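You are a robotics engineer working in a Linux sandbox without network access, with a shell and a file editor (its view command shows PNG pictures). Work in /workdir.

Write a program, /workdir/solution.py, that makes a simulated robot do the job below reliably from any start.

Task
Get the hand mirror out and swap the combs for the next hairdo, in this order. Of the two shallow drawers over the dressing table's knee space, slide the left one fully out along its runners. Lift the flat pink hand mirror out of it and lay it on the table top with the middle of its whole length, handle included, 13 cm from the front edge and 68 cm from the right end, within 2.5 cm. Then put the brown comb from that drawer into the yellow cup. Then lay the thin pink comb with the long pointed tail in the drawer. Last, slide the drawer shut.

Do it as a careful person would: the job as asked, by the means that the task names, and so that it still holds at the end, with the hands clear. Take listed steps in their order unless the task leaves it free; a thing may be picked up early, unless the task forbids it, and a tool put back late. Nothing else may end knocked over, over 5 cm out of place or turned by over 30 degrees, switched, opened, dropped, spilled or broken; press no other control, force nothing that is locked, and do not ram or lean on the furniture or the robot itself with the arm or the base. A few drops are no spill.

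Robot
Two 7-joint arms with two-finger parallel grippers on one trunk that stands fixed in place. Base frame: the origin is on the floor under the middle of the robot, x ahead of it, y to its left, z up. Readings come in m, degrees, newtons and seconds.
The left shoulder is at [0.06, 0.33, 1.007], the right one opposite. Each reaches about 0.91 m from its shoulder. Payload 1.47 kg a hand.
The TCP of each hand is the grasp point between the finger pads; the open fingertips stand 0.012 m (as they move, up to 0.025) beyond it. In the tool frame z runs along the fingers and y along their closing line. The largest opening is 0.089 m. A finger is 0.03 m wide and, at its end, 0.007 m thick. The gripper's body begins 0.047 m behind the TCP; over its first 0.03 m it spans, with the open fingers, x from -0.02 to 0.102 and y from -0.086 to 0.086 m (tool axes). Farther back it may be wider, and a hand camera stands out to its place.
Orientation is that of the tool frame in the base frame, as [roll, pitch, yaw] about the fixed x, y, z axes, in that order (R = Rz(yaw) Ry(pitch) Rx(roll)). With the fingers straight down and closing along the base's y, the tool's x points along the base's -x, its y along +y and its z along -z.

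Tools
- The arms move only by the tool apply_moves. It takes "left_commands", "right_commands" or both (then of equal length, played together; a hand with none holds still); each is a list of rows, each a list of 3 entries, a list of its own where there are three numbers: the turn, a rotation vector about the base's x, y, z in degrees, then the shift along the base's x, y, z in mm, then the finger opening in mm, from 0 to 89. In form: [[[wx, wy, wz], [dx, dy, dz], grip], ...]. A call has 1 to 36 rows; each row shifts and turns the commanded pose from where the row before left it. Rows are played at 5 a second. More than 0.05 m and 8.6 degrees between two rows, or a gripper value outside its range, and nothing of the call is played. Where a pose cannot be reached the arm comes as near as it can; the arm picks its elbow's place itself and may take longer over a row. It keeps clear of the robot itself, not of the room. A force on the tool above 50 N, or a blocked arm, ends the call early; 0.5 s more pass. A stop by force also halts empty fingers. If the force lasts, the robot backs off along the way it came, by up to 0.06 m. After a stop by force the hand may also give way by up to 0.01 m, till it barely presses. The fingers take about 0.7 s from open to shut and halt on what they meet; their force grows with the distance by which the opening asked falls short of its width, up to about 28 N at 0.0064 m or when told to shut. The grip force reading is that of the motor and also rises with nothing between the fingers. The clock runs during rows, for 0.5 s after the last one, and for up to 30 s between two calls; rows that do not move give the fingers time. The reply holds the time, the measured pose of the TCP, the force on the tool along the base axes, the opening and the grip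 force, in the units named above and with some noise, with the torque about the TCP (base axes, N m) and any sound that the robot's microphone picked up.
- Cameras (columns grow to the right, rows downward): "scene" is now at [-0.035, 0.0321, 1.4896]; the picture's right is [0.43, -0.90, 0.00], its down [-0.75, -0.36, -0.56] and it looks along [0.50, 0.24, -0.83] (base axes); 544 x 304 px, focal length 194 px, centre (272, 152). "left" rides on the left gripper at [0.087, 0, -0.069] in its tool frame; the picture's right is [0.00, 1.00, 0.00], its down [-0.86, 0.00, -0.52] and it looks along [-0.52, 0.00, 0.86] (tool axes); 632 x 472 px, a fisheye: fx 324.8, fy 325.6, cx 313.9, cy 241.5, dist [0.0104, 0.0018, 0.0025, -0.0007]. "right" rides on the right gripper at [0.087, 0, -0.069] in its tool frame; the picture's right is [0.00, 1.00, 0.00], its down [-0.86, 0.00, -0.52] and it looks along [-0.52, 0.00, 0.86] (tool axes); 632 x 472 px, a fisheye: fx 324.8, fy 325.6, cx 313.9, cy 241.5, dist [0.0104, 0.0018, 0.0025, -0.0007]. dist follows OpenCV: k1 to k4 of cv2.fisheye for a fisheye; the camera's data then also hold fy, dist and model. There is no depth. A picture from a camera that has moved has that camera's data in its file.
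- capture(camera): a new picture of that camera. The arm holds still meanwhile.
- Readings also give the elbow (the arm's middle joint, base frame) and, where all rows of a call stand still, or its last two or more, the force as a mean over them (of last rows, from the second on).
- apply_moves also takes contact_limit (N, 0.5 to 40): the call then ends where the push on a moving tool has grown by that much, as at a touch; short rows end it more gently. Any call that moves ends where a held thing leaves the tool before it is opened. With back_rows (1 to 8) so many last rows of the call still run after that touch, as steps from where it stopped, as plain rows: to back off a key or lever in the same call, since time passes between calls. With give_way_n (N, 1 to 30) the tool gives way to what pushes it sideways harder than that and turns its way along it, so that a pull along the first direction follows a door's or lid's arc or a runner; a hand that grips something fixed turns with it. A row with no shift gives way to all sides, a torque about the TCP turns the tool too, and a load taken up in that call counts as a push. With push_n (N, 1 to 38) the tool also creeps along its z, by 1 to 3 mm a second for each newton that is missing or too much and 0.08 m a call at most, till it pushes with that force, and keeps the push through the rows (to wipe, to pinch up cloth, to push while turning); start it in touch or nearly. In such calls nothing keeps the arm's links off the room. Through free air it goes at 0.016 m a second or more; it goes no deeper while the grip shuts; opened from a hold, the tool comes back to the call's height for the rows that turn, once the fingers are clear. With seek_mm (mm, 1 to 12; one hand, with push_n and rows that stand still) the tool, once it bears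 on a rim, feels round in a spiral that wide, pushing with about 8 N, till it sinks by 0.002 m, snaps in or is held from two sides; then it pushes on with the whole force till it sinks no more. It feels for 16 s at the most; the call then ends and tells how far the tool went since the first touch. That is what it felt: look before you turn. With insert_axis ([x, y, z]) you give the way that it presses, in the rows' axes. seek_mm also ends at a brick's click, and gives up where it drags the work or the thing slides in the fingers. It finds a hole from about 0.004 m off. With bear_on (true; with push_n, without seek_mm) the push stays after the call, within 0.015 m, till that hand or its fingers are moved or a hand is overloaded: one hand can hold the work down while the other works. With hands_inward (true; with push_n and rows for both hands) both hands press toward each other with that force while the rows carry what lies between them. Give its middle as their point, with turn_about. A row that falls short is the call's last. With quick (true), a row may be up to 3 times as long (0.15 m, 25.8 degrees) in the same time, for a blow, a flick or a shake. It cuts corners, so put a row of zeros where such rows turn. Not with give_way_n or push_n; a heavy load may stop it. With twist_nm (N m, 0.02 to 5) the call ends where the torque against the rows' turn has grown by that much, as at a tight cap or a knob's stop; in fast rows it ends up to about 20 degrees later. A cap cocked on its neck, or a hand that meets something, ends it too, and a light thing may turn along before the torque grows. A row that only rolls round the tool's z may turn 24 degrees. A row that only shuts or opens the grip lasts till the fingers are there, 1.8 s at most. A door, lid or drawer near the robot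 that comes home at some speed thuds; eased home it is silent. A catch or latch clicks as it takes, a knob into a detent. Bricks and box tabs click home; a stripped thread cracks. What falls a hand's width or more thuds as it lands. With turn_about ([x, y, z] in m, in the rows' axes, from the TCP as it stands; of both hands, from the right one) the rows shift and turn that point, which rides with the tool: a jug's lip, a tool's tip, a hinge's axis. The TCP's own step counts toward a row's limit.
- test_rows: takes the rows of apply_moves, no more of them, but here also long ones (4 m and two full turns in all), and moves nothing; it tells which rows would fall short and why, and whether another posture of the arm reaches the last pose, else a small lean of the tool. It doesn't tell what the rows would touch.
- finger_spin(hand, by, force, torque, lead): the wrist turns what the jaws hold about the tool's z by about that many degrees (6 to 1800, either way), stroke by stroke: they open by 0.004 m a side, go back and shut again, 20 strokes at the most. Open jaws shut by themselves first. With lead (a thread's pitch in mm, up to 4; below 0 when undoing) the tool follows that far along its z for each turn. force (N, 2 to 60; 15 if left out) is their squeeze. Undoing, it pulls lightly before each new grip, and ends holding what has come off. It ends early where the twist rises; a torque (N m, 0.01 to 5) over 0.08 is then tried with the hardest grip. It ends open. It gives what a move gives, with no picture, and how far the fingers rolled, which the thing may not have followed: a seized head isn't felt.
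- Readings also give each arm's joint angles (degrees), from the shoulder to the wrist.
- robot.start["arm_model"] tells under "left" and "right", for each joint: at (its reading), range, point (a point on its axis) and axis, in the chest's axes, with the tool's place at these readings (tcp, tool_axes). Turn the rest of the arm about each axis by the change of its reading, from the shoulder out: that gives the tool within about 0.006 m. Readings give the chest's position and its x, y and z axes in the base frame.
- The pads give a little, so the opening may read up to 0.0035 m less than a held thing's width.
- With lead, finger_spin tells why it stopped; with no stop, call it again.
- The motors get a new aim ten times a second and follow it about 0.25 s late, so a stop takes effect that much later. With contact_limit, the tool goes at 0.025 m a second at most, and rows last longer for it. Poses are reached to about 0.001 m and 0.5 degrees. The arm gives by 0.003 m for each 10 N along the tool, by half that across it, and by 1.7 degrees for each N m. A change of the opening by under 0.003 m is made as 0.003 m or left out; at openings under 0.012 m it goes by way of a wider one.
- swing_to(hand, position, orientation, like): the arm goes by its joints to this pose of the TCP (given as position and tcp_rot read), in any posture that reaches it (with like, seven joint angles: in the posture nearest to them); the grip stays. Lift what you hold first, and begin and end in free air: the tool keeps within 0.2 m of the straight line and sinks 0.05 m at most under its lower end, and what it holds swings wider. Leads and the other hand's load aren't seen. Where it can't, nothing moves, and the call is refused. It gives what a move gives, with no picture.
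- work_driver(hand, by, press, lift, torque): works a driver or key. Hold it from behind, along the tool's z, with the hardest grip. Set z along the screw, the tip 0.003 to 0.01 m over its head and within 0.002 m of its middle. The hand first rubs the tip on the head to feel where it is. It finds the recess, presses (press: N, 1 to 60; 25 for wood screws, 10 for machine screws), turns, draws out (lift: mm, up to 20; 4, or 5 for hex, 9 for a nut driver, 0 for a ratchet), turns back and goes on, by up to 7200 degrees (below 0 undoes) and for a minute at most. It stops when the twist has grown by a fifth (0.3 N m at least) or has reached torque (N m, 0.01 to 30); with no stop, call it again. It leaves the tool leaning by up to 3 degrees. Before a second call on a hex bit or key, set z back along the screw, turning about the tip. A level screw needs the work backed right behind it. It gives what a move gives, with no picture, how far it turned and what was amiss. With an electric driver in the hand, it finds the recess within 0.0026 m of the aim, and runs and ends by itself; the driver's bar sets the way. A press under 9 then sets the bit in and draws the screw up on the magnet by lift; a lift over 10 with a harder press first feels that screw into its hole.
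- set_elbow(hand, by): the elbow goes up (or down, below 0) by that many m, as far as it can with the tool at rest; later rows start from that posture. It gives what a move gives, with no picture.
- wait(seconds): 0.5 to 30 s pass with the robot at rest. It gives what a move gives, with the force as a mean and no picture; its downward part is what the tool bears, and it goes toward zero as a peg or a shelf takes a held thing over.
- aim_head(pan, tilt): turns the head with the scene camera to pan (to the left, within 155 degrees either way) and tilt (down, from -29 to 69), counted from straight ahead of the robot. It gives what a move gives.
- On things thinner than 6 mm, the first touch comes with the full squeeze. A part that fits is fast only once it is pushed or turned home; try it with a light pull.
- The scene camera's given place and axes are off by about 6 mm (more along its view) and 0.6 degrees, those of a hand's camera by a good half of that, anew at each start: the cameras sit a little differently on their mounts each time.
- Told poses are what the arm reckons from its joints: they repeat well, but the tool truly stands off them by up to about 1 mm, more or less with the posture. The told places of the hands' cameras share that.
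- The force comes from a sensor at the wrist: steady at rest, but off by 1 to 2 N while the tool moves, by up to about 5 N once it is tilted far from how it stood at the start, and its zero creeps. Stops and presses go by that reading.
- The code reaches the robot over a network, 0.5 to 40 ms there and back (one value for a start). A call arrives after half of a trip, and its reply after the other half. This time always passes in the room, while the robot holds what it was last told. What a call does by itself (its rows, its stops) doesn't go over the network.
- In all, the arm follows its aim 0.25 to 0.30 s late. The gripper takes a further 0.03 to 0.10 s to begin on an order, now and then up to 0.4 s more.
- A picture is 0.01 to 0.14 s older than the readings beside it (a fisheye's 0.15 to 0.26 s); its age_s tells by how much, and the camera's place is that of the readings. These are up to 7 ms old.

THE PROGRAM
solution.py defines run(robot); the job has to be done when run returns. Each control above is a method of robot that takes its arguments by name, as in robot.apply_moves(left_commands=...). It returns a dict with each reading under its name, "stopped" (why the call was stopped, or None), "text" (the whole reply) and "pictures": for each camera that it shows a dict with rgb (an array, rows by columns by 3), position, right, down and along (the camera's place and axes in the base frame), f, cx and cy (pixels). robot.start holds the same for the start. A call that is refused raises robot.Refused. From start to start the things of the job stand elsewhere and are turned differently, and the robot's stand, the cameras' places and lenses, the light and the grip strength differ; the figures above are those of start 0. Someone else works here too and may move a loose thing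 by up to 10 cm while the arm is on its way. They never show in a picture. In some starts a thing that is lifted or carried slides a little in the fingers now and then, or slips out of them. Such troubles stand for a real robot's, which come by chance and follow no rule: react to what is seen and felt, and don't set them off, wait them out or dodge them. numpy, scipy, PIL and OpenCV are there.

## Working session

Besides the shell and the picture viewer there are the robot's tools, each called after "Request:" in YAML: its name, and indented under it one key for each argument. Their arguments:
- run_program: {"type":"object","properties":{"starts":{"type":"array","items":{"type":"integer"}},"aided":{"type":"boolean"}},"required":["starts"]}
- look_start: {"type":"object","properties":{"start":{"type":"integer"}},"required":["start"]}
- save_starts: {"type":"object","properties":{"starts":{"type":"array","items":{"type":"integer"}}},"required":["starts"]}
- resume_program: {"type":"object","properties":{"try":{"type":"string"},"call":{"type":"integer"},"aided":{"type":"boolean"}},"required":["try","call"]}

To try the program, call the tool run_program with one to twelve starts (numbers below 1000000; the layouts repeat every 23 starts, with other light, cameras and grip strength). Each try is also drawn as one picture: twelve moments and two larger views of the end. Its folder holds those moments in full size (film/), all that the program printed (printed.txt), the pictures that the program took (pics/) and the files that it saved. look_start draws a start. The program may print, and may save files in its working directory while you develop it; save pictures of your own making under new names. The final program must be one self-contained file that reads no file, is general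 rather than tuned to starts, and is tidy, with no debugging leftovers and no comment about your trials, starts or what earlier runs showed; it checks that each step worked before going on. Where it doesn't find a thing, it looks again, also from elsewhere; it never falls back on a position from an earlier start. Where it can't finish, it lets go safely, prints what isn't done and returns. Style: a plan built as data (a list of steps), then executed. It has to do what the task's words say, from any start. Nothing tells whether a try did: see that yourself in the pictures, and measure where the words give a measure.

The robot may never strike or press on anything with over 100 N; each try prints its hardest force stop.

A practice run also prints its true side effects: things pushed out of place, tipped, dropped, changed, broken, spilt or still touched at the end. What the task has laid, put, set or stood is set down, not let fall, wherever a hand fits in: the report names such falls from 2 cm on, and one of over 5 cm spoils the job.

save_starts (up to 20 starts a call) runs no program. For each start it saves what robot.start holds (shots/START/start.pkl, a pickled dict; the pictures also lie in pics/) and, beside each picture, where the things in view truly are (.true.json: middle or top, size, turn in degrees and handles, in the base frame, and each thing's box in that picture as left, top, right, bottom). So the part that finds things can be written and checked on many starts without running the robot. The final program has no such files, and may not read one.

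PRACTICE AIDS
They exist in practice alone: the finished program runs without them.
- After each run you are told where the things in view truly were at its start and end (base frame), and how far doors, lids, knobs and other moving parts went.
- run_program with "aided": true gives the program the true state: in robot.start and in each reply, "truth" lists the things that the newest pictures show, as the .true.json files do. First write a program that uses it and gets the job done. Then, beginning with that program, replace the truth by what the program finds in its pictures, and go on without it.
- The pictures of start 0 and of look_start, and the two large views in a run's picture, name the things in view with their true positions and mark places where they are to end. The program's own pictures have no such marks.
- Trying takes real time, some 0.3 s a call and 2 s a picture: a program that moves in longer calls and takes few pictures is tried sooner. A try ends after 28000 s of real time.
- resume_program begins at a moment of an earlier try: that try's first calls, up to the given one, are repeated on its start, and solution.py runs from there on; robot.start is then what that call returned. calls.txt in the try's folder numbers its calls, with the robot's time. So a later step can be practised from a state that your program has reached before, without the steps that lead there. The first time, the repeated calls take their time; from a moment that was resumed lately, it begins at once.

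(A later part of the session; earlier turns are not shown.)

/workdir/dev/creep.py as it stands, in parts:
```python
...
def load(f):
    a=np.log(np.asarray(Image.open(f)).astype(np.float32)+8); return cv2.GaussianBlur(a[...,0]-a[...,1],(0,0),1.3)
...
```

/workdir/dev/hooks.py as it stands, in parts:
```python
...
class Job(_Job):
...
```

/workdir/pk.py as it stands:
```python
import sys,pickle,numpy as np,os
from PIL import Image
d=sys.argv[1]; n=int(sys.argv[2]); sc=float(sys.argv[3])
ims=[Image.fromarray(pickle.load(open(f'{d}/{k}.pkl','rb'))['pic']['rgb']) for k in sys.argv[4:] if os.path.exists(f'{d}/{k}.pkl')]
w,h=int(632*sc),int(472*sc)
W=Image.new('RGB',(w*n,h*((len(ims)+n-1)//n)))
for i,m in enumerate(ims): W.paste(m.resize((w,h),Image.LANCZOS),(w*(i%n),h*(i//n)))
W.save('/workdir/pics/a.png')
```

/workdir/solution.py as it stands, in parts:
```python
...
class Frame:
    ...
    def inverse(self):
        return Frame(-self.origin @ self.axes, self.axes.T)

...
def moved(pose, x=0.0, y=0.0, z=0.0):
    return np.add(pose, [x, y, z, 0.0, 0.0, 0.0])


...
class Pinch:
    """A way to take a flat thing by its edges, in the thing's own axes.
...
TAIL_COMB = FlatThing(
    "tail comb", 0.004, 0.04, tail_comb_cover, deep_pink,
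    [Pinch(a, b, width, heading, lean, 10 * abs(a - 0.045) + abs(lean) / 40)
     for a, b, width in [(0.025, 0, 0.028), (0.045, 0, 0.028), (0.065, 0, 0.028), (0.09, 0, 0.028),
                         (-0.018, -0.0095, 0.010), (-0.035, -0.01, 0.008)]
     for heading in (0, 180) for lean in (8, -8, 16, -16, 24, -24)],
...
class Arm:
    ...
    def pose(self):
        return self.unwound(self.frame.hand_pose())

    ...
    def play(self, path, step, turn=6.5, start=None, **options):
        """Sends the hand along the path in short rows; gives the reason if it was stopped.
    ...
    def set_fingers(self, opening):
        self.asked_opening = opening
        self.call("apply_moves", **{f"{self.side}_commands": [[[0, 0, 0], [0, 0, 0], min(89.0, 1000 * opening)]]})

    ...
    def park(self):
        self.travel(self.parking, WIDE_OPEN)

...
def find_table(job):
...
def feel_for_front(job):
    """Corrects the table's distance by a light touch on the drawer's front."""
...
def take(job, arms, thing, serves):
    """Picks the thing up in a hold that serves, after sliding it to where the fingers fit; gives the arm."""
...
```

Request:
run_program:
  starts: [0,5,7,9,12,14,18,21]
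  aided: true

```text
start 0: the program ran to its end; ended at 314 s after 174 calls; force stops 0; side effects: none; picture: runs/028_start0/film.png
truly, at the start (base frame, m): left shallow drawer middle [0.764, 0.182, 0.665], slid to 0.0 (shut 0.0, open 0.32); dressing table front strip top [0.73, -0.2, 0.76], turned -90.0 degrees; plastic cup middle [0.643, 0.124, 0.81], turned 57.0 degrees; pink tail comb middle [0.758, 0.151, 0.762], turned 72.0 degrees; tablet power button middle [0.509, 0.523, 0.951], slid to -0.0 (shut 0.0, open 0.001); grey tablet middle [0.455, 0.525, 0.856], turned -39.0 degrees; tray release button middle [0.397, 0.422, 0.74], slid to -0.0 (shut 0.0, open 0.006); grey tablet stand middle [0.452, 0.521, 0.813], turned -39.0 degrees
truly, at the end (base frame, m): left shallow drawer middle [0.764, 0.182, 0.665], slid to 0.0 (shut 0.0, open 0.32); hand mirror middle [0.73, -0.101, 0.766], turned -60.0 degrees; dressing table front strip top [0.73, -0.2, 0.76], turned -90.0 degrees; comb middle [0.657, 0.137, 0.846], turned -137.0 degrees; plastic cup middle [0.643, 0.124, 0.81], turned 57.0 degrees; pink tail comb middle [0.753, 0.18, 0.652], turned -90.0 degrees; grey tablet middle [0.455, 0.525, 0.856], turned -39.0 degrees; grey tablet stand middle [0.452, 0.521, 0.813], turned -39.0 degrees; white teddy bear middle [0.771, 0.635, 0.816]; pink silk peony middle [0.86, 0.73, 0.937], turned -63.0 degrees; high chair tray middle [0.399, 0.578, 0.741], slid to 0.0 (shut 0.0, open 0.07); tray release button middle [0.397, 0.422, 0.74], slid to -0.0 (shut 0.0, open 0.006); cream heart pot middle [0.885, 0.708, 0.914], turned -90.0 degrees; right little drawer middle [0.876, 0.635, 0.806], slid to 0.0 (shut 0.0, open 0.052);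 purple wide-tooth comb middle [0.886, -0.209, 0.762], turned -87.0 degrees; middle little drawer middle [0.875, 0.721, 0.806], slid to 0.0 (shut 0.0, open 0.052)
truly, parts that move: left shallow drawer slides from 0 (shut) to 320 (open) mm: 0 at the start, 0 to 320 on the way, 0 at the end; tablet power button slides from 0 (shut) to 1 (open) mm: -0 at the start, -0 to -0 on the way, -0 at the end; tray release button slides from 0 (shut) to 6 (open) mm: -0 at the start, -0 to -0 on the way, -0 at the end; high chair tray slides from 0 (shut) to 70 (open) mm: 0 at the start, 0 to 0 on the way, 0 at the end; right little drawer slides from 0 (shut) to 52 (open) mm: 0 at the start, 0 to 0 on the way, 0 at the end; middle little drawer slides from 0 (shut) to 52 (open) mm: 0 at the start, 0 to 0 on the way, 0 at the end; right shallow drawer slides from 0 (shut) to 320 (open) mm: 0 at the start, 0 to 0 on the way, 0 at the end; pink claw clip jaw turns from 0 (shut) to 58 (open) degrees: -0 at the start, -0 to -0 on the way, -0 at the end
The job is done.

start 5: the program ran to its end; ended at 345 s after 204 calls; force stops 0; side effects: none; picture: runs/028_start5/film.png
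truly, at the start (base frame, m): left shallow drawer middle [0.764, 0.132, 0.665], slid to 0.0 (shut 0.0, open 0.32); dressing table front strip top [0.73, -0.25, 0.76], turned -90.0 degrees; plastic cup middle [0.636, 0.088, 0.81], turned 11.0 degrees; pink tail comb middle [0.706, 0.155, 0.762], turned -87.0 degrees; tablet power button middle [0.51, 0.473, 0.951], slid to -0.0 (shut 0.0, open 0.001); grey tablet middle [0.455, 0.475, 0.856], turned -40.0 degrees; grey tablet stand middle [0.452, 0.471, 0.813], turned -40.0 degrees; tray release button middle [0.397, 0.372, 0.74], slid to -0.0 (shut 0.0, open 0.006)
truly, at the end (base frame, m): left shallow drawer middle [0.764, 0.132, 0.665], slid to 0.0 (shut 0.0, open 0.32); hand mirror middle [0.73, -0.149, 0.766], turned -59.0 degrees; dressing table front strip top [0.73, -0.25, 0.76], turned -90.0 degrees; comb middle [0.653, 0.097, 0.846], turned 28.0 degrees; plastic cup middle [0.636, 0.088, 0.81], turned 11.0 degrees; pink tail comb middle [0.75, 0.13, 0.652], turned -91.0 degrees; grey tablet middle [0.455, 0.475, 0.856], turned -40.0 degrees; grey tablet stand middle [0.452, 0.471, 0.813], turned -40.0 degrees; white teddy bear middle [0.771, 0.585, 0.816]; pink silk peony middle [0.86, 0.68, 0.937], turned -63.0 degrees; high chair tray middle [0.399, 0.528, 0.741], slid to 0.0 (shut 0.0, open 0.07); tray release button middle [0.397, 0.372, 0.74], slid to -0.0 (shut 0.0, open 0.006); cream heart pot middle [0.885, 0.658, 0.914], turned -90.0 degrees; right little drawer middle [0.876, 0.585, 0.806], slid to 0.0 (shut 0.0, open 0.052); purple wide-tooth comb middle [0.886, -0.259, 0.762], turned -87.0 degrees; middle little drawer middle [0.876, 0.671, 0.806], slid to 0.0 (shut 0.0, open 0.052)
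truly, parts that move: left shallow drawer slides from 0 (shut) to 320 (open) mm: 0 at the start, 0 to 320 on the way, 0 at the end; tablet power button slides from 0 (shut) to 1 (open) mm: -0 at the start, -0 to -0 on the way, -0 at the end; tray release button slides from 0 (shut) to 6 (open) mm: -0 at the start, -0 to -0 on the way, -0 at the end; high chair tray slides from 0 (shut) to 70 (open) mm: 0 at the start, 0 to 0 on the way, 0 at the end; right little drawer slides from 0 (shut) to 52 (open) mm: 0 at the start, 0 to 0 on the way, 0 at the end; middle little drawer slides from 0 (shut) to 52 (open) mm: 0 at the start, 0 to 0 on the way, 0 at the end; right shallow drawer slides from 0 (shut) to 320 (open) mm: 0 at the start, 0 to 0 on the way, 0 at the end; spray trigger turns from 0 (shut) to 18 (open) degrees: -0 at the start, -0 to -0 on the way, -0 at the end
Trying to put the brown comb into the yellow cup: stopped in row 5 (right hand): the held thing left the tool; the commanded pose is now the measured one.
The job is done.

start 7: the program ran to its end; ended at 281 s after 161 calls; force stops 0; side effects: none; picture: runs/028_start7/film.png
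truly, at the start (base frame, m): left shallow drawer middle [0.764, 0.132, 0.665], slid to 0.0 (shut 0.0, open 0.32); dressing table front strip top [0.73, -0.25, 0.76], turned -90.0 degrees; plastic cup middle [0.646, 0.12, 0.81], turned -140.0 degrees; pink tail comb middle [0.714, 0.205, 0.762], turned -90.0 degrees; tablet power button middle [0.51, 0.473, 0.951], slid to -0.0 (shut 0.0, open 0.001); grey tablet middle [0.455, 0.475, 0.856], turned -40.0 degrees; tray release button middle [0.397, 0.372, 0.74], slid to -0.0 (shut 0.0, open 0.006); grey tablet stand middle [0.452, 0.471, 0.813], turned -40.0 degrees
truly, at the end (base frame, m): left shallow drawer middle [0.764, 0.132, 0.665], slid to 0.0 (shut 0.0, open 0.32); hand mirror middle [0.731, -0.154, 0.766], turned -59.0 degrees; dressing table front strip top [0.73, -0.25, 0.76], turned -90.0 degrees; comb middle [0.66, 0.132, 0.846], turned 39.0 degrees; plastic cup middle [0.646, 0.12, 0.81], turned -140.0 degrees; pink tail comb middle [0.753, 0.129, 0.652], turned 90.0 degrees; grey tablet middle [0.455, 0.475, 0.856], turned -40.0 degrees; grey tablet stand middle [0.452, 0.471, 0.813], turned -40.0 degrees; white teddy bear middle [0.771, 0.585, 0.816]; high chair tray middle [0.399, 0.528, 0.741], slid to 0.0 (shut 0.0, open 0.07); pink silk peony middle [0.86, 0.68, 0.937], turned -63.0 degrees; tray release button middle [0.397, 0.372, 0.74], slid to -0.0 (shut 0.0, open 0.006); cream heart pot middle [0.885, 0.658, 0.914], turned -90.0 degrees; right little drawer middle [0.876, 0.585, 0.806], slid to 0.0 (shut 0.0, open 0.052); purple wide-tooth comb middle [0.886, -0.259, 0.762], turned -87.0 degrees; middle little drawer middle [0.876, 0.671, 0.806], slid to 0.0 (shut 0.0, open 0.052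)
truly, parts that move: left shallow drawer slides from 0 (shut) to 320 (open) mm: 0 at the start, 0 to 320 on the way, 0 at the end; tablet power button slides from 0 (shut) to 1 (open) mm: -0 at the start, -0 to -0 on the way, -0 at the end; tray release button slides from 0 (shut) to 6 (open) mm: -0 at the start, -0 to -0 on the way, -0 at the end; high chair tray slides from 0 (shut) to 70 (open) mm: 0 at the start, 0 to 0 on the way, 0 at the end; right little drawer slides from 0 (shut) to 52 (open) mm: 0 at the start, 0 to 0 on the way, 0 at the end; middle little drawer slides from 0 (shut) to 52 (open) mm: 0 at the start, 0 to 0 on the way, 0 at the end; right shallow drawer slides from 0 (shut) to 320 (open) mm: 0 at the start, 0 to 0 on the way, 0 at the end; clip box lid turns from 0 (shut) to 105 (open) degrees: -0 at the start, -0 to -0 on the way, -0 at the end
The job is done.

start 9: the program ran to its end; ended at 314 s after 178 calls; force stops 0; side effects: none; picture: runs/028_start9/film.png
truly, at the start (base frame, m): left shallow drawer middle [0.814, 0.132, 0.665], slid to 0.0 (shut 0.0, open 0.32); dressing table front strip top [0.78, -0.25, 0.76], turned -90.0 degrees; plastic cup middle [0.687, 0.201, 0.81], turned -158.0 degrees; pink tail comb middle [0.834, 0.297, 0.762], turned -72.0 degrees; tablet power button middle [0.559, 0.473, 0.951], slid to -0.0 (shut 0.0, open 0.001); grey tablet middle [0.505, 0.475, 0.856], turned -39.0 degrees
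truly, at the end (base frame, m): left shallow drawer middle [0.814, 0.132, 0.665], slid to 0.0 (shut 0.0, open 0.32); hand mirror middle [0.781, -0.148, 0.766], turned -30.0 degrees; dressing table front strip top [0.78, -0.25, 0.76], turned -90.0 degrees; comb middle [0.702, 0.212, 0.846], turned -145.0 degrees; plastic cup middle [0.687, 0.201, 0.81], turned -158.0 degrees; pink tail comb middle [0.802, 0.13, 0.652], turned -89.0 degrees; grey tablet middle [0.505, 0.475, 0.856], turned -39.0 degrees; grey tablet stand middle [0.502, 0.471, 0.813], turned -39.0 degrees; white teddy bear middle [0.821, 0.585, 0.816]; pink silk peony middle [0.91, 0.68, 0.937], turned -63.0 degrees; high chair tray middle [0.449, 0.528, 0.741], slid to 0.0 (shut 0.0, open 0.07); tray release button middle [0.447, 0.372, 0.74], slid to -0.0 (shut 0.0, open 0.006); cream heart pot middle [0.935, 0.658, 0.914], turned -90.0 degrees; right little drawer middle [0.926, 0.585, 0.806], slid to 0.0 (shut 0.0, open 0.052); purple wide-tooth comb middle [0.936, -0.259, 0.762], turned -87.0 degrees; middle little drawer middle [0.925, 0.671, 0.806], slid to 0.0 (shut 0.0, open 0.052)
truly, parts that move: left shallow drawer slides from 0 (shut) to 320 (open) mm: 0 at the start, 0 to 320 on the way, 0 at the end; tablet power button slides from 0 (shut) to 1 (open) mm: -0 at the start, -0 to -0 on the way, -0 at the end; high chair tray slides from 0 (shut) to 70 (open) mm: 0 at the start, 0 to 0 on the way, 0 at the end; tray release button slides from 0 (shut) to 6 (open) mm: -0 at the start, -0 to -0 on the way, -0 at the end; right little drawer slides from 0 (shut) to 52 (open) mm: 0 at the start, 0 to 0 on the way, 0 at the end; middle little drawer slides from 0 (shut) to 52 (open) mm: 0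 at the start, 0 to 0 on the way, 0 at the end; right shallow drawer slides from 0 (shut) to 320 (open) mm: 0 at the start, 0 to 0 on the way, 0 at the end; clip box lid turns from 0 (shut) to 105 (open) degrees: -0 at the start, -0 to -0 on the way, -0 at the end
The job is done.

start 12: the program ran to its end; ended at 322 s after 194 calls; force stops 0; side effects: none; picture: runs/028_start12/film.png
truly, at the start (base frame, m): left shallow drawer middle [0.814, 0.082, 0.665], slid to 0.0 (shut 0.0, open 0.32); dressing table front strip top [0.78, -0.3, 0.76], turned -90.0 degrees; plastic cup middle [0.702, 0.061, 0.81], turned -106.0 degrees; pink tail comb middle [0.824, 0.147, 0.762], turned 78.0 degrees; tablet power button middle [0.56, 0.423, 0.951], slid to -0.0 (shut 0.0, open 0.001); grey tablet middle [0.505, 0.425, 0.856], turned -40.0 degrees
truly, at the end (base frame, m): left shallow drawer middle [0.814, 0.082, 0.665], slid to 0.0 (shut 0.0, open 0.32); hand mirror middle [0.78, -0.196, 0.766], turned -30.0 degrees; dressing table front strip top [0.78, -0.3, 0.76], turned -90.0 degrees; comb middle [0.718, 0.071, 0.846], turned -146.0 degrees; plastic cup middle [0.702, 0.06, 0.81], turned -106.0 degrees; pink tail comb middle [0.802, 0.085, 0.652], turned -90.0 degrees; grey tablet middle [0.505, 0.425, 0.856], turned -40.0 degrees; grey tablet stand middle [0.502, 0.421, 0.813], turned -40.0 degrees; white teddy bear middle [0.821, 0.535, 0.816]; pink silk peony middle [0.91, 0.63, 0.937], turned -63.0 degrees; high chair tray middle [0.449, 0.478, 0.741], slid to 0.0 (shut 0.0, open 0.07); cream heart pot middle [0.935, 0.608, 0.914], turned -90.0 degrees; tray release button middle [0.447, 0.322, 0.74], slid to -0.0 (shut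 0.0, open 0.006); right little drawer middle [0.926, 0.535, 0.806], slid to 0.0 (shut 0.0, open 0.052); purple wide-tooth comb middle [0.936, -0.309, 0.762], turned -87.0 degrees; middle little drawer middle [0.926, 0.621, 0.806], slid to 0.0 (shut 0.0, open 0.052)
truly, parts that move: left shallow drawer slides from 0 (shut) to 320 (open) mm: 0 at the start, 0 to 320 on the way, 0 at the end; tablet power button slides from 0 (shut) to 1 (open) mm: -0 at the start, -0 to -0 on the way, -0 at the end; high chair tray slides from 0 (shut) to 70 (open) mm: 0 at the start, 0 to 0 on the way, 0 at the end; tray release button slides from 0 (shut) to 6 (open) mm: -0 at the start, -0 to -0 on the way, -0 at the end; right little drawer slides from 0 (shut) to 52 (open) mm: 0 at the start, 0 to 0 on the way, 0 at the end; middle little drawer slides from 0 (shut) to 52 (open) mm: 0 at the start, 0 to 0 on the way, 0 at the end; right shallow drawer slides from 0 (shut) to 320 (open) mm: 0 at the start, 0 to 0 on the way, 0 at the end; spray trigger turns from 0 (shut) to 18 (open) degrees: -0 at the start, -0 to -0 on the way, -0 at the end
Trying to put the brown comb into the yellow cup: it found no way there; nothing moved.
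The job is done.

start 14: the program ran to its end; ended at 272 s after 159 calls; force stops 0; side effects: none; picture: runs/028_start14/film.png
truly, at the start (base frame, m): left shallow drawer middle [0.814, 0.082, 0.665], slid to 0.0 (shut 0.0, open 0.32); dressing table front strip top [0.78, -0.3, 0.76], turned -90.0 degrees; plastic cup middle [0.703, 0.055, 0.81], turned -93.0 degrees; pink tail comb middle [0.752, 0.214, 0.762], turned -31.0 degrees; tablet power button middle [0.56, 0.423, 0.951], slid to -0.0 (shut 0.0, open 0.001); grey tablet middle [0.505, 0.425, 0.856], turned -40.0 degrees; tray release button middle [0.447, 0.322, 0.74], slid to -0.0 (shut 0.0, open 0.006); grey tablet stand middle [0.502, 0.421, 0.813], turned -40.0 degrees; high chair tray middle [0.449, 0.478, 0.741], slid to 0.0 (shut 0.0, open 0.07)
truly, at the end (base frame, m): left shallow drawer middle [0.814, 0.082, 0.665], slid to 0.0 (shut 0.0, open 0.32); hand mirror middle [0.78, -0.198, 0.766], turned -30.0 degrees; dressing table front strip top [0.78, -0.3, 0.76], turned -90.0 degrees; comb middle [0.719, 0.063, 0.846], turned -153.0 degrees; plastic cup middle [0.702, 0.055, 0.81], turned -92.0 degrees; pink tail comb middle [0.801, 0.083, 0.652], turned -89.0 degrees; grey tablet middle [0.505, 0.425, 0.856], turned -40.0 degrees; grey tablet stand middle [0.502, 0.421, 0.813], turned -40.0 degrees; white teddy bear middle [0.821, 0.535, 0.816]; pink silk peony middle [0.91, 0.63, 0.937], turned -63.0 degrees; high chair tray middle [0.449, 0.478, 0.741], slid to 0.0 (shut 0.0, open 0.07); cream heart pot middle [0.935, 0.608, 0.914], turned -90.0 degrees; tray release button middle [0.447, 0.322, 0.74], slid to -0.0 (shut 0.0, open 0.006); right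 little drawer middle [0.926, 0.535, 0.806], slid to 0.0 (shut 0.0, open 0.052); purple wide-tooth comb middle [0.936, -0.309, 0.762], turned -87.0 degrees; middle little drawer middle [0.926, 0.621, 0.806], slid to 0.0 (shut 0.0, open 0.052)
truly, parts that move: left shallow drawer slides from 0 (shut) to 320 (open) mm: 0 at the start, 0 to 320 on the way, 0 at the end; tablet power button slides from 0 (shut) to 1 (open) mm: -0 at the start, -0 to -0 on the way, -0 at the end; tray release button slides from 0 (shut) to 6 (open) mm: -0 at the start, -0 to -0 on the way, -0 at the end; high chair tray slides from 0 (shut) to 70 (open) mm: 0 at the start, 0 to 0 on the way, 0 at the end; right little drawer slides from 0 (shut) to 52 (open) mm: 0 at the start, 0 to 0 on the way, 0 at the end; middle little drawer slides from 0 (shut) to 52 (open) mm: 0 at the start, 0 to 0 on the way, 0 at the end; right shallow drawer slides from 0 (shut) to 320 (open) mm: 0 at the start, 0 to 0 on the way, 0 at the end; clip box lid turns from 0 (shut) to 105 (open) degrees: -0 at the start, -0 to -0 on the way, -0 at the end
The job is done.

start 18: the program ran to its end; ended at 425 s after 257 calls; force stops 0; side effects: tail comb was dropped, not set down; pink tail comb was let fall 7 cm into its place; picture: runs/028_start18/film.png
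truly, at the start (base frame, m): left shallow drawer middle [0.814, 0.082, 0.665], slid to 0.0 (shut 0.0, open 0.32); dressing table front strip top [0.78, -0.3, 0.76], turned -90.0 degrees; plastic cup middle [0.782, 0.122, 0.81], turned 112.0 degrees; pink tail comb middle [0.848, 0.18, 0.762], turned 90.0 degrees; tablet power button middle [0.559, 0.423, 0.951], slid to -0.0 (shut 0.0, open 0.001); grey tablet middle [0.505, 0.425, 0.856], turned -39.0 degrees; tray release button middle [0.447, 0.322, 0.74], slid to -0.0 (shut 0.0, open 0.006); grey tablet stand middle [0.502, 0.421, 0.813], turned -39.0 degrees; high chair tray middle [0.449, 0.478, 0.741], slid to 0.0 (shut 0.0, open 0.07)
truly, at the end (base frame, m): left shallow drawer middle [0.814, 0.082, 0.665], slid to 0.0 (shut 0.0, open 0.32); hand mirror middle [0.782, -0.187, 0.766], turned -29.0 degrees; dressing table front strip top [0.78, -0.3, 0.76], turned -90.0 degrees; comb middle [0.798, 0.131, 0.846], turned -151.0 degrees; plastic cup middle [0.782, 0.122, 0.81], turned 112.0 degrees; pink tail comb middle [0.802, 0.089, 0.652], turned -90.0 degrees; grey tablet middle [0.505, 0.425, 0.856], turned -39.0 degrees; grey tablet stand middle [0.502, 0.421, 0.813], turned -39.0 degrees; white teddy bear middle [0.821, 0.535, 0.816]; pink silk peony middle [0.91, 0.63, 0.937], turned -63.0 degrees; high chair tray middle [0.449, 0.478, 0.741], slid to 0.0 (shut 0.0, open 0.07); cream heart pot middle [0.935, 0.608, 0.914], turned -90.0 degrees; tray release button middle [0.447, 0.322, 0.74], slid to -0.0 (shut 0.0, open 0.006); right little drawer middle [0.926, 0.535, 0.806], slid to 0.0 (shut 0.0, open 0.052); purple wide-tooth comb middle [0.936, -0.309, 0.762], turned -87.0 degrees; middle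 little drawer middle [0.925, 0.621, 0.806], slid to 0.0 (shut 0.0, open 0.052)
truly, parts that move: left shallow drawer slides from 0 (shut) to 320 (open) mm: 0 at the start, 0 to 320 on the way, 0 at the end; tablet power button slides from 0 (shut) to 1 (open) mm: -0 at the start, -0 to -0 on the way, -0 at the end; tray release button slides from 0 (shut) to 6 (open) mm: -0 at the start, -0 to -0 on the way, -0 at the end; high chair tray slides from 0 (shut) to 70 (open) mm: 0 at the start, 0 to 0 on the way, 0 at the end; right little drawer slides from 0 (shut) to 52 (open) mm: 0 at the start, 0 to 0 on the way, 0 at the end; middle little drawer slides from 0 (shut) to 52 (open) mm: 0 at the start, 0 to 0 on the way, 0 at the end; right shallow drawer slides from 0 (shut) to 320 (open) mm: 0 at the start, 0 to 0 on the way, 0 at the end; spray trigger turns from 0 (shut) to 18 (open) degrees: -0 at the start, -0 to -0 on the way, -0 at the end
Trying to lay the tail comb in the drawer: stopped in row 6 (left hand): the held thing left the tool; the commanded pose is now the measured one.
Trying to lay the tail comb in the drawer: stopped in row 24 (left hand): the held thing left the tool; the commanded pose is now the measured one.
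The job is done.

start 21: the program ran to its end; ended at 320 s after 187 calls; force stops 0; side effects: none; picture: runs/028_start21/film.png
truly, at the start (base frame, m): left shallow drawer middle [0.764, 0.082, 0.665], slid to 0.0 (shut 0.0, open 0.32); dressing table front strip top [0.73, -0.3, 0.76], turned -90.0 degrees; plastic cup middle [0.695, 0.125, 0.81], turned -66.0 degrees; pink tail comb middle [0.696, 0.222, 0.762], turned 17.0 degrees; tablet power button middle [0.509, 0.423, 0.951], slid to -0.0 (shut 0.0, open 0.001); grey tablet middle [0.455, 0.425, 0.856], turned -39.0 degrees; tray release button middle [0.397, 0.322, 0.74], slid to -0.0 (shut 0.0, open 0.006)
truly, at the end (base frame, m): left shallow drawer middle [0.764, 0.082, 0.665], slid to 0.0 (shut 0.0, open 0.32); hand mirror middle [0.728, -0.198, 0.766], turned -60.0 degrees; dressing table front strip top [0.73, -0.3, 0.76], turned -90.0 degrees; comb middle [0.711, 0.134, 0.846], turned -150.0 degrees; plastic cup middle [0.694, 0.125, 0.81], turned -66.0 degrees; pink tail comb middle [0.75, 0.083, 0.652], turned -89.0 degrees; grey tablet middle [0.455, 0.425, 0.856], turned -39.0 degrees; grey tablet stand middle [0.452, 0.421, 0.813], turned -39.0 degrees; white teddy bear middle [0.771, 0.535, 0.816]; pink silk peony middle [0.86, 0.63, 0.937], turned -63.0 degrees; high chair tray middle [0.399, 0.478, 0.741], slid to 0.0 (shut 0.0, open 0.07); cream heart pot middle [0.885, 0.608, 0.914], turned -90.0 degrees; tray release button middle [0.397, 0.322, 0.74], slid to -0.0 (shut 0.0, open 0.006); right little drawer middle [0.876, 0.535, 0.806], slid to 0.0 (shut 0.0, open 0.052); purple wide-tooth comb middle [0.886, -0.309, 0.762], turned -87.0 degrees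; middle little drawer middle [0.875, 0.621, 0.806], slid to 0.0 (shut 0.0, open 0.052)
truly, parts that move: left shallow drawer slides from 0 (shut) to 320 (open) mm: 0 at the start, 0 to 320 on the way, 0 at the end; tablet power button slides from 0 (shut) to 1 (open) mm: -0 at the start, -0 to -0 on the way, -0 at the end; tray release button slides from 0 (shut) to 6 (open) mm: -0 at the start, -0 to -0 on the way, -0 at the end; high chair tray slides from 0 (shut) to 70 (open) mm: 0 at the start, 0 to 0 on the way, 0 at the end; right little drawer slides from 0 (shut) to 52 (open) mm: 0 at the start, 0 to 0 on the way, 0 at the end; middle little drawer slides from 0 (shut) to 52 (open) mm: 0 at the start, 0 to 0 on the way, 0 at the end; right shallow drawer slides from 0 (shut) to 320 (open) mm: 0 at the start, 0 to 0 on the way, 0 at the end; clip box lid turns from 0 (shut) to 105 (open) degrees: -0 at the start, -0 to -0 on the way, -0 at the end
Trying to lay the hand mirror on the table top: stopped in row 6 (right hand): the held thing left the tool; the commanded pose is now the measured one.
The job is done.
```

```bash
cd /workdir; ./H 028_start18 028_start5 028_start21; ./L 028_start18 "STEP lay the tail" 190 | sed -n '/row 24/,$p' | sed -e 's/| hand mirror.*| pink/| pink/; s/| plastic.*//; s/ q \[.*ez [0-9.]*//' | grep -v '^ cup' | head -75
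```

```text
028_start18
   A a-0.021 h0 l0 49 r o0.0208 f19.5 z0.6745 Fz1.8 held 21.8 ok z0.7858
   A a-0.05 h180 l8 92 r o0.0399 f19.8 z0.6752 Fz2.6 held 23 ok z0.9183
   A a0.045 h0 l8 148 l o0.0281 f20.0 z0.7866 Fz3.0 held 4.5 LOST z0.8246
   A a0.065 h0 l8 174 l o0.0281 f20.0 z0.7865 Fz2.1 held 8.1 LOST z0.7941
   A a0.025 h0 l8 213 l o0.0281 f19.8 z0.6764 Fz3.3 held 15.3 ok z0.6777
028_start5
   A a-0.021 h0 l0 41 r o0.0211 f28.2 z0.6745 Fz2.6 held 21.3 ok z0.7895
   A a-0.05 h180 l8 82 r o0.04 f27.8 z0.676 Fz2.9 held 1.4 LOST z0.7174
   A a-0.05 h180 l8 117 r o0.04 f28.1 z0.6751 Fz2.4 held 22.4 ok z0.9199
   A a-0.035 h0 l8 164 l o0.0088 f27.6 z0.7871 Fz1.6 held 18.7 ok z0.6772
028_start21
   A a-0.021 h0 l0 42 r o0.0208 f28.3 z0.6754 Fz2.4 held 1.6 LOST z0.7261
   A a-0.021 h0 l0 67 r o0.0211 f28.1 z0.6756 Fz2.8 held 21.2 ok z0.7872
   A a0.05 h0 l8 110 r o0.04 f27.9 z0.6763 Fz2.5 held 19.6 ok z0.9188
   A a0.09 h0 l8 147 l o0.0282 f28.0 z0.7869 Fz2.6 held 20.2 ok z0.6769
178 l t303.2 [-0.1401 -0.0422 0.7941] [-74. 6. -1.] F [-0.2, -0.5, 0.4] o 0.0 16.2 stopped in row 24 (left hand): the held thing left the tool; the 
SETBACK lay the tail comb in the drawer stopped in row 24 (left hand): the held thing left the tool; the commanded pose is now the measured one
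180 l t305.1 [-0.1398 -0.0418 0.794 ] [-74. 6. -1.] F [-0.3, 0.3, 0.1] o 0.0139 0.1 
181 l t306.5 [-0.1403 -0.0382 0.8332] [-74. 7. -1.] F [-0.3, 0.0, 0.4] o 0.0139 0.1 
182 l t308.5 [-0.141 -0.0374 1.0503] [-74. 7. -1.] F [-0.2, 0.2, 0.1] o 0.0139 0.1 
183 swing l t310.0 [-0.0202 0.3601 1.0502] [0. 30. -22.] F [0.0, 0.0, 0.4] o 0.0139 0.1 
184 l t311.4 [-0.02 0.3603 1.0499] [0. 30. -22.] F [0.2, 0.2, 0.2] o 0.0888 0.1 
STEP lay the tail comb in the drawer
186 capture left | pink tail comb [-0.1721 0.0495 0.652 ] -34.0 180 
188 capture left | pink tail comb [-0.1721 0.0495 0.652 ] -34.0 180 
 find tail comb [0.2855 -0.389 0.762 ] -85.2 likeness 0.50 contrast 0.16
190 capture right | pink tail comb [-0.1721 0.0495 0.652 ] -34.0 180 
 find tail comb [0.0058 0.0565 0.762 ] 103.8 likeness 0.61 contrast 0.64
191 swing l t318.6 [0.0805 0.1203 1.05 ] [0. 35. 0.] F [0.0, 0.1, -0.6] o 0.0888 0.1 
193 capture left | pink tail comb [-0.1721 0.0495 0.652 ] -34.0 180 
 find tail comb [-0.0355 0.01 0.762 ] 144.6 likeness 0.61 contrast 0.49
194 swing l t322.8 [-0.0201 0.3604 1.0502] [-0. 30. -22.] F [0.4, 0.0, 0.0] o 0.0888 0.0 
195 swing r t324.9 [0.0605 -0.1801 1.0502] [0. 35. -0.] F [-0.5, -0.2, -1.0] o 0.0888 0.0 
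197 capture right | pink tail comb [-0.1721 0.0495 0.652 ] -34.0 180 
 find tail comb [0.1273 -0.2847 0.762 ] 147.6 likeness 0.47 contrast 0.18
198 swing r t330.9 [-0.1779 -0.0095 1.0498] [-180. 0. -0.] F [-0.2, -0.2, -0.4] o 0.0888 0.0 
199 r t332.5 [-0.1681 -0.0005 0.8806] [-180. 0. -0.] F [-0.3, -0.3, 0.0] o 0.0888 0.1 
201 capture right | pink tail comb [-0.1721 0.0495 0.652 ] -34.0 180 
 find tail comb [-0.1762 0.0495 0.652 ] -34.2 likeness 0.88 contrast 0.86
202 r t335.8 [-0.1774 -0.0103 1.0492] [-180. 0. -0.] F [-0.4, -0.3, -0.8] o 0.0888 0.0 
203 swing r t338.5 [-0.0202 -0.4509 1.0499] [-0. 30. 22.] F [-0.6, -0.7, -0.8] o 0.0888 0.1 
 action Grasp left [-0.146 0.0289 0.6751 -34.2 8. 0. ] Pinch(along=0.025, across=0, width=0.028, heading=0, lean=8, cost=0.39999999999999997) None
204 l t339.7 [-0.02 0.3599 1.0498] [-0. 30. -22.] F [0.1, 0.1, 0.1] o 0.0446 0.0 
205 swing l t341.6 [-0.1462 0.0286 1.0503] [-34. 0. -0.] F [0.0, -0.1, 0.6] o 0.0446 0.0 
206 l t344.2 [-0.1464 0.029 0.735 ] [-34. 7. 0.] F [0.0, 0.0, 0.3] o 0.0446 0.1 
208 capture left | pink tail comb [-0.1721 0.0495 0.652 ] -34.0 180 
 find tail comb [-0.1725 0.0503 0.652 ] -34.2 likeness 0.88 contrast 0.87
 action Grasp left [-0.1422 0.0297 0.6751 -34.2 8. 0. ] Pinch(along=0.025, across=0, width=0.028, heading=0, lean=8, cost=0.39999999999999997) None
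209 l t347.6 [-0.1416 0.0297 0.7096] [-34. 8. -0.] F [-0.3, -0.1, 0.6] o 0.0446 0.1 
210 l t349.4 [-0.1425 0.0298 0.6811] [-34. 8. -0.] F [-0.1, -0.1, 0.5] o 0.0446 0.1 lim3 
211 l t351.1 [-0.1425 0.0296 0.6751] [-34. 8. 0.] F [0.1, -0.2, 0.6] o 0.0446 0.0 lim3 TOUCH6
 touch True [-0.0003 -0.0001 -0. 0.1 0.1 0. ]
212 l t351.9 [-0.1426 0.0296 0.6751] [-34. 8. 0.] F [0.2, 0.0, 0.8] o 0.0446 0.2 
213 l t353.0 [-0.1421 0.0292 0.6764] [-34. 8. 0.] F [-0.8, -0.3, 3.3] o 0.0281 19.8 
214 l t354.6 [-0.1425 0.0295 0.7148] [-34. 8. 0.] F [-0.1, -0.1, 0.3] o 0.0281 20.0 
216 capture left | pink tail comb [-0.1731 0.0495 0.69 ] -35.0 178 
 in hand -0.0007 -2.0 like 0.84 before 0.0 0.83
 load est [-0.1723 0.0498 0.6905] sag 0.0 true [-0.1731 0.0495 0.69 ] 178
217 l t359.6 [-0.1669 -0.0363 0.702 ] [-90. 8. 0.] F [0.1, -0.3, 0.3] o 0.0281 20.2 
219 capture left | pink tail comb [-0.1675 0.0004 0.677 ] -90.0 178 
 in hand 0.0000 -7.2 like 0.86 before 0.0 0.83
 load est [-0.1673 0.0004 0.6803] sag -7.25 true [-0.1675 0.0004 0.677 ] 178
220 l t362.0 [-0.1666 -0.0332 0.7025] [-90. 15. 0.] F [0.3, 0.0, 0.7] o 0.0281 20.4 
222 capture left | pink tail comb [-0.1665 -0.0006 0.674 ] -90.0 174 
 in hand 0.0000 -8.0 like 0.88 before -7.2 0.88
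 load est [-0.1665 0.0002 0.6771] sag -7.25 true [-0.1665 -0.0006 0.674 ] 174
223 l t364.0 [-0.1676 -0.0336 0.7026] [-90. 15. -0.] F [-0.1, -0.2, 0.3] o 0.0281 19.5 
224 l t365.8 [-0.1662 -0.0333 0.6815] [-90. 15. -0.] F [-0.1, -0.2, 0.4] o 0.0281 20.1 lim6 
225 l t367.4 [-0.1668 -0.0331 0.6777] [-90. 15. -0.] F [0.0, 0.0, 0.9] o 0.0277 20.1 lim3 TOUCH5
 laid TOUCH5
226 l t368.3 [-0.1668 -0.0331 0.6777] [-90. 15. -0.] F [-0.2, -0.1, 0.5] o 0.0436 0.1 
227 l t369.9 [-0.1678 -0.0329 0.738 ] [-90. 15. 0.] F [-0.4, 0.1, 0.4] o 0.0436 0.0 
228 l t372.3 [-0.1679 -0.0324 1.0502] [-90. 16. 0.] F [0.3, 0.0, 0.1] o 0.0436 0.0 
229 swing l t373.6 [-0.0207 0.3618 1.0495] [0. 30. -22.] F [-0.6, 0.4, 0.2] o 0.0436 0.0 
230 l t374.4 [-0.0195 0.3575 1.0509] [-0. 30. -22.] F [0.1, -0.4, 0.3] o 0.0436 0.1 
231 l t375.6 [-0.0195 0.3575 1.0508] [-0. 30. -22.] F [-0.1, -0.2, 0.0] o 0.0888 0.0 
232 swing r t378.3 [-0.1785 -0.0097 1.0504] [-180. 0. -0.] F [-0.6, -0.1, -0.5] o 0.0888 0.0 
233 r t379.9 [-0.1677 0.0001 0.8796] [180. -0. 0.] F [-0.1, -0.5, 0.1] o 0.0888 0.0 
235 capture right | pink tail comb [-0.1665 -0.0006 0.652 ] -90.0 180 
 find tail comb [-0.1687 0.0008 0.652 ] -90.0 likeness 0.87 contrast 0.85
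STEP slide the drawer shut
236 l t382.3 [-0.0194 0.3612 1.0498] [-0. 30. -22.] F [0.3, -0.3, 0.0] o 0.0888 0.0 
237 r t383.6 [-0.1677 -0.0001 0.8798] [180. -0. 0.] F [-0.5, -0.5, 0.0] o 0.0208 0.1 
238 r t387.4 [-0.3605 0.0003 0.7443] [90. 0. -13.] F [-0.5, -0.3, -0.2] o 0.0208 0.2 
239 r t388.2 [-0.3559 0.0001 0.7227] [90. 0. -13.] F [-0.5, -0.5, -0.4] o 0.0208 0.1 
240 r t390.8 [-0.3478 0.0001 0.6964] [90. 0. -13.] F [-0.6, -0.1, -0.4] o 0.0208 0.1 lim8 
241 r t391.7 [-0.3482 0.0002 0.6962] [90. 0. -13.] F [-0.3, -0.1, -0.5] o 0.0096 19.7 
 drawer out 0.31780676213663156
242 r t396.1 [-0.1706 -0.0013 0.6959] [90. -0. -12.] F [-14.6, -4.5, 2.5] o 0.0096 19.8 {'give_way_n': 5} 
 drawer out 0.14028773132340872
```

```bash
cd /workdir; cat > dev/exp_hold.py <<'E'

def _run(robot):
    job = Job(robot); find_table(job); feel_for_front(job); job.right.park()
    T = TAIL_COMB
    for name, (a, b, w, lean) in KINDS:
        T.pinches = [Pinch(a, b, w, h, lean, 0) for h in (0, 180)]
        try:
            arm = take(job, [job.left], T, lambda a, l: True)
            t0 = job.readings["time"]; p = arm.pose; rel = []; last = None
            for i in range(24):
                t = {t["name"]: t for t in job.readings.get("truth", [])}.get("pink tail comb")
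                if t:
                    c = np.array([*1000 * (arm.in_base @ arm.load.seat).inverse()(t["centre"]), t["tilt"]])
                    if last is None or np.abs(c - last).max() > 1.6: rel.append("%.0fs:%s" % (job.readings["time"] - t0, np.round(c).astype(int))); last = c
                arm.play([moved(p, x=-0.02 * ((i + 1) % 2))], 0.005)
                if arm.opening < 0.002: break
            print(name, "LOST" if arm.opening < 0.002 else "held", round(job.readings["time"] - t0), *rel)
            if arm.opening > 0.002:
                arm.play([moved(p, z=-0.05)], 0.003, contact_limit=4)
        except Setback as e:
            print(name, "setback", str(e)[:70], round(job.left.pose[2], 4))
        arm = job.left; arm.load = None; arm.set_fingers(arm.opening + 0.016); arm.play([moved(arm.pose, z=0.05)], 0.015)
E
(cat src/*.py dev/hooks.py dev/exp_hold.py; echo 'KINDS=[("root8",(-0.018,-0.0095,0.010,8))]*3') > solution.py && python3 -m py_compile solution.py && echo ok; python3 pk.py runs/028_start18 2 1.0 v216 v208 >/dev/null 2>&1; ls pics/a.png
```

```text
ok
pics/a.png
```

Request:
run_program:
  starts: [18,14,3]
  aided: true

```text
start 18: the program ran to its end; ended at 218 s after 143 calls; force stops 0; side effects: none; picture: runs/029_start18/film.png
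truly, at the start (base frame, m): left shallow drawer middle [0.814, 0.082, 0.665], slid to 0.0 (shut 0.0, open 0.32); dressing table front strip top [0.78, -0.3, 0.76], turned -90.0 degrees; plastic cup middle [0.782, 0.122, 0.81], turned 112.0 degrees; pink tail comb middle [0.848, 0.18, 0.762], turned 90.0 degrees; tablet power button middle [0.559, 0.423, 0.951], slid to -0.0 (shut 0.0, open 0.001); grey tablet middle [0.505, 0.425, 0.856], turned -39.0 degrees; tray release button middle [0.447, 0.322, 0.74], slid to -0.0 (shut 0.0, open 0.006); grey tablet stand middle [0.502, 0.421, 0.813], turned -39.0 degrees; high chair tray middle [0.449, 0.478, 0.741], slid to 0.0 (shut 0.0, open 0.07)
truly, at the end (base frame, m): left shallow drawer middle [0.814, 0.082, 0.665], slid to 0.0 (shut 0.0, open 0.32); dressing table front strip top [0.78, -0.3, 0.76], turned -90.0 degrees; plastic cup middle [0.782, 0.122, 0.81], turned 112.0 degrees; pink tail comb middle [0.751, 0.313, 0.762], turned 90.0 degrees; hairbrush middle [0.951, 0.145, 0.78], turned -82.0 degrees; white teddy bear middle [0.821, 0.535, 0.816]; grey tablet middle [0.505, 0.425, 0.856], turned -39.0 degrees; grey tablet stand middle [0.502, 0.421, 0.813], turned -39.0 degrees; right little drawer middle [0.926, 0.535, 0.806], slid to 0.0 (shut 0.0, open 0.052); tray release button middle [0.447, 0.322, 0.74], slid to -0.0 (shut 0.0, open 0.006); pink hair bobble middle [0.925, 0.0, 0.764], turned -80.0 degrees; pink elastic middle [0.941, 0.003, 0.763]; clip box lid middle [1.089, 0.2, 0.804], turned to -0.0 degrees (shut 0.0, open 105.0); pink clip box middle [1.09, 0.2, 0.78], turned -90.0 degrees; cream heart pot middle [0.935, 0.608, 0.914], turned -90.0 degrees; spray trigger middle [1.097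, 0.111, 0.901], turned to -0.0 degrees (shut 0.0, open 18.0)
truly, parts that move: left shallow drawer slides from 0 (shut) to 320 (open) mm: 0 at the start, 0 to 0 on the way, 0 at the end; tablet power button slides from 0 (shut) to 1 (open) mm: -0 at the start, -0 to -0 on the way, -0 at the end; tray release button slides from 0 (shut) to 6 (open) mm: -0 at the start, -0 to -0 on the way, -0 at the end; high chair tray slides from 0 (shut) to 70 (open) mm: 0 at the start, 0 to 0 on the way, 0 at the end; right little drawer slides from 0 (shut) to 52 (open) mm: 0 at the start, 0 to 0 on the way, 0 at the end; middle little drawer slides from 0 (shut) to 52 (open) mm: 0 at the start, 0 to 0 on the way, 0 at the end; right shallow drawer slides from 0 (shut) to 320 (open) mm: 0 at the start, 0 to 0 on the way, 0 at the end; clip box lid turns from 0 (shut) to 105 (open) degrees: -0 at the start, -0 to -0 on the way, -0 at the end
root8 setback stopped in row 5 (left hand): the held thing left the tool; the comman 0.8241
root8 held 36 0s:[2 0 0 0]
root8 held 36 0s:[ 1 -1  0  0] 2s:[ 3  0 -1  1] 33s:[ 5  0 -2  3]

start 14: the program ran to its end; ended at 223 s after 151 calls; force stops 0; side effects: none; picture: runs/029_start14/film.png
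truly, at the start (base frame, m): left shallow drawer middle [0.814, 0.082, 0.665], slid to 0.0 (shut 0.0, open 0.32); dressing table front strip top [0.78, -0.3, 0.76], turned -90.0 degrees; plastic cup middle [0.703, 0.055, 0.81], turned -93.0 degrees; pink tail comb middle [0.752, 0.214, 0.762], turned -31.0 degrees; tablet power button middle [0.56, 0.423, 0.951], slid to -0.0 (shut 0.0, open 0.001); grey tablet middle [0.505, 0.425, 0.856], turned -40.0 degrees; tray release button middle [0.447, 0.322, 0.74], slid to -0.0 (shut 0.0, open 0.006); grey tablet stand middle [0.502, 0.421, 0.813], turned -40.0 degrees; high chair tray middle [0.449, 0.478, 0.741], slid to 0.0 (shut 0.0, open 0.07)
truly, at the end (base frame, m): left shallow drawer middle [0.814, 0.082, 0.665], slid to 0.0 (shut 0.0, open 0.32); dressing table front strip top [0.78, -0.3, 0.76], turned -90.0 degrees; plastic cup middle [0.703, 0.055, 0.81], turned -93.0 degrees; pink tail comb middle [0.757, 0.211, 0.762], turned -32.0 degrees; hairbrush middle [0.951, 0.145, 0.78], turned -82.0 degrees; pink hair bobble middle [0.925, 0.0, 0.764], turned -80.0 degrees; pink elastic middle [0.941, 0.003, 0.763]; grey tablet middle [0.505, 0.425, 0.856], turned -40.0 degrees; grey tablet stand middle [0.502, 0.421, 0.813], turned -40.0 degrees; tray release button middle [0.447, 0.322, 0.74], slid to -0.0 (shut 0.0, open 0.006); white teddy bear middle [0.821, 0.535, 0.816]; yellow hair bobble middle [0.93, -0.065, 0.764], turned -105.0 degrees; clip box lid middle [1.089, 0.2, 0.804], turned to -0.0 degrees (shut 0.0, open 105.0); pink clip box middle [1.09, 0.2, 0.78], turned -90.0 degrees; yellow elastic middle [0.946, -0.069, 0.763]; pink claw clip middle [1.037, 0.006, 0.783], turned -70.0 degrees
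truly, parts that move: left shallow drawer slides from 0 (shut) to 320 (open) mm: 0 at the start, 0 to 0 on the way, 0 at the end; tablet power button slides from 0 (shut) to 1 (open) mm: -0 at the start, -0 to -0 on the way, -0 at the end; tray release button slides from 0 (shut) to 6 (open) mm: -0 at the start, -0 to -0 on the way, -0 at the end; high chair tray slides from 0 (shut) to 70 (open) mm: 0 at the start, 0 to 0 on the way, 0 at the end; right little drawer slides from 0 (shut) to 52 (open) mm: 0 at the start, 0 to 0 on the way, 0 at the end; middle little drawer slides from 0 (shut) to 52 (open) mm: 0 at the start, 0 to 0 on the way, 0 at the end; right shallow drawer slides from 0 (shut) to 320 (open) mm: 0 at the start, 0 to 0 on the way, 0 at the end; clip box lid turns from 0 (shut) to 105 (open) degrees: -0 at the start, -0 to -0 on the way, -0 at the end
root8 held 35 0s:[ 0 -1  0  0]
root8 held 35 0s:[ 0 -1  0  3] 13s:[ 3 -1 -1  3]
root8 held 36 0s:[ 1 -1 -1  2] 16s:[ 4 -2 -1  4]

start 3: the program ran to its end; ended at 141 s after 96 calls; force stops 0; side effects: none; picture: runs/029_start3/film.png
truly, at the start (base frame, m): left shallow drawer middle [0.764, 0.082, 0.665], slid to 0.0 (shut 0.0, open 0.32); dressing table front strip top [0.73, -0.3, 0.76], turned -90.0 degrees; plastic cup middle [0.704, 0.007, 0.81], turned 145.0 degrees; pink tail comb middle [0.693, 0.198, 0.762], turned -30.0 degrees; tablet power button middle [0.509, 0.423, 0.951], slid to -0.0 (shut 0.0, open 0.001); grey tablet middle [0.455, 0.425, 0.856], turned -39.0 degrees; tray release button middle [0.397, 0.322, 0.74], slid to -0.0 (shut 0.0, open 0.006); grey tablet stand middle [0.452, 0.421, 0.813], turned -39.0 degrees
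truly, at the end (base frame, m): left shallow drawer middle [0.764, 0.082, 0.665], slid to 0.0 (shut 0.0, open 0.32); dressing table front strip top [0.73, -0.3, 0.76], turned -90.0 degrees; plastic cup middle [0.704, 0.007, 0.81], turned 145.0 degrees; pink tail comb middle [0.728, 0.248, 0.762], turned 8.0 degrees; hairbrush middle [0.901, 0.145, 0.78], turned -82.0 degrees; pink hair bobble middle [0.875, 0.0, 0.764], turned -80.0 degrees; white teddy bear middle [0.771, 0.535, 0.816]; pink elastic middle [0.891, 0.003, 0.763]; grey tablet middle [0.455, 0.425, 0.856], turned -39.0 degrees; clip box lid middle [1.039, 0.2, 0.804], turned to -0.0 degrees (shut 0.0, open 105.0); grey tablet stand middle [0.452, 0.421, 0.813], turned -39.0 degrees; pink clip box middle [1.04, 0.2, 0.78], turned -90.0 degrees; right little drawer middle [0.876, 0.535, 0.806], slid to 0.0 (shut 0.0, open 0.052); spray trigger middle [1.047, 0.111, 0.901], turned to -0.0 degrees (shut 0.0, open 18.0); yellow hair bobble middle [0.88, -0.065, 0.764], turned -105.0 degrees; tray release button middle [0.397, 0.322, 0.74], slid to -0.0 (shut 0.0, open 0.006)
truly, parts that move: left shallow drawer slides from 0 (shut) to 320 (open) mm: 0 at the start, 0 to 0 on the way, 0 at the end; tablet power button slides from 0 (shut) to 1 (open) mm: -0 at the start, -0 to -0 on the way, -0 at the end; tray release button slides from 0 (shut) to 6 (open) mm: -0 at the start, -0 to -0 on the way, -0 at the end; high chair tray slides from 0 (shut) to 70 (open) mm: 0 at the start, 0 to 0 on the way, 0 at the end; right little drawer slides from 0 (shut) to 52 (open) mm: 0 at the start, 0 to 0 on the way, 0 at the end; middle little drawer slides from 0 (shut) to 52 (open) mm: 0 at the start, 0 to 0 on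 the way, 0 at the end; right shallow drawer slides from 0 (shut) to 320 (open) mm: 0 at the start, 0 to 0 on the way, 0 at the end; clip box lid turns from 0 (shut) to 105 (open) degrees: -0 at the start, -0 to -0 on the way, -0 at the end
root8 held 35 0s:[-4 -1 -1  2]
root8 setback the tail comb is not between the fingers 0.7862
root8 setback stopped in row 5 (left hand): the held thing left the tool; the comman 0.8226
```

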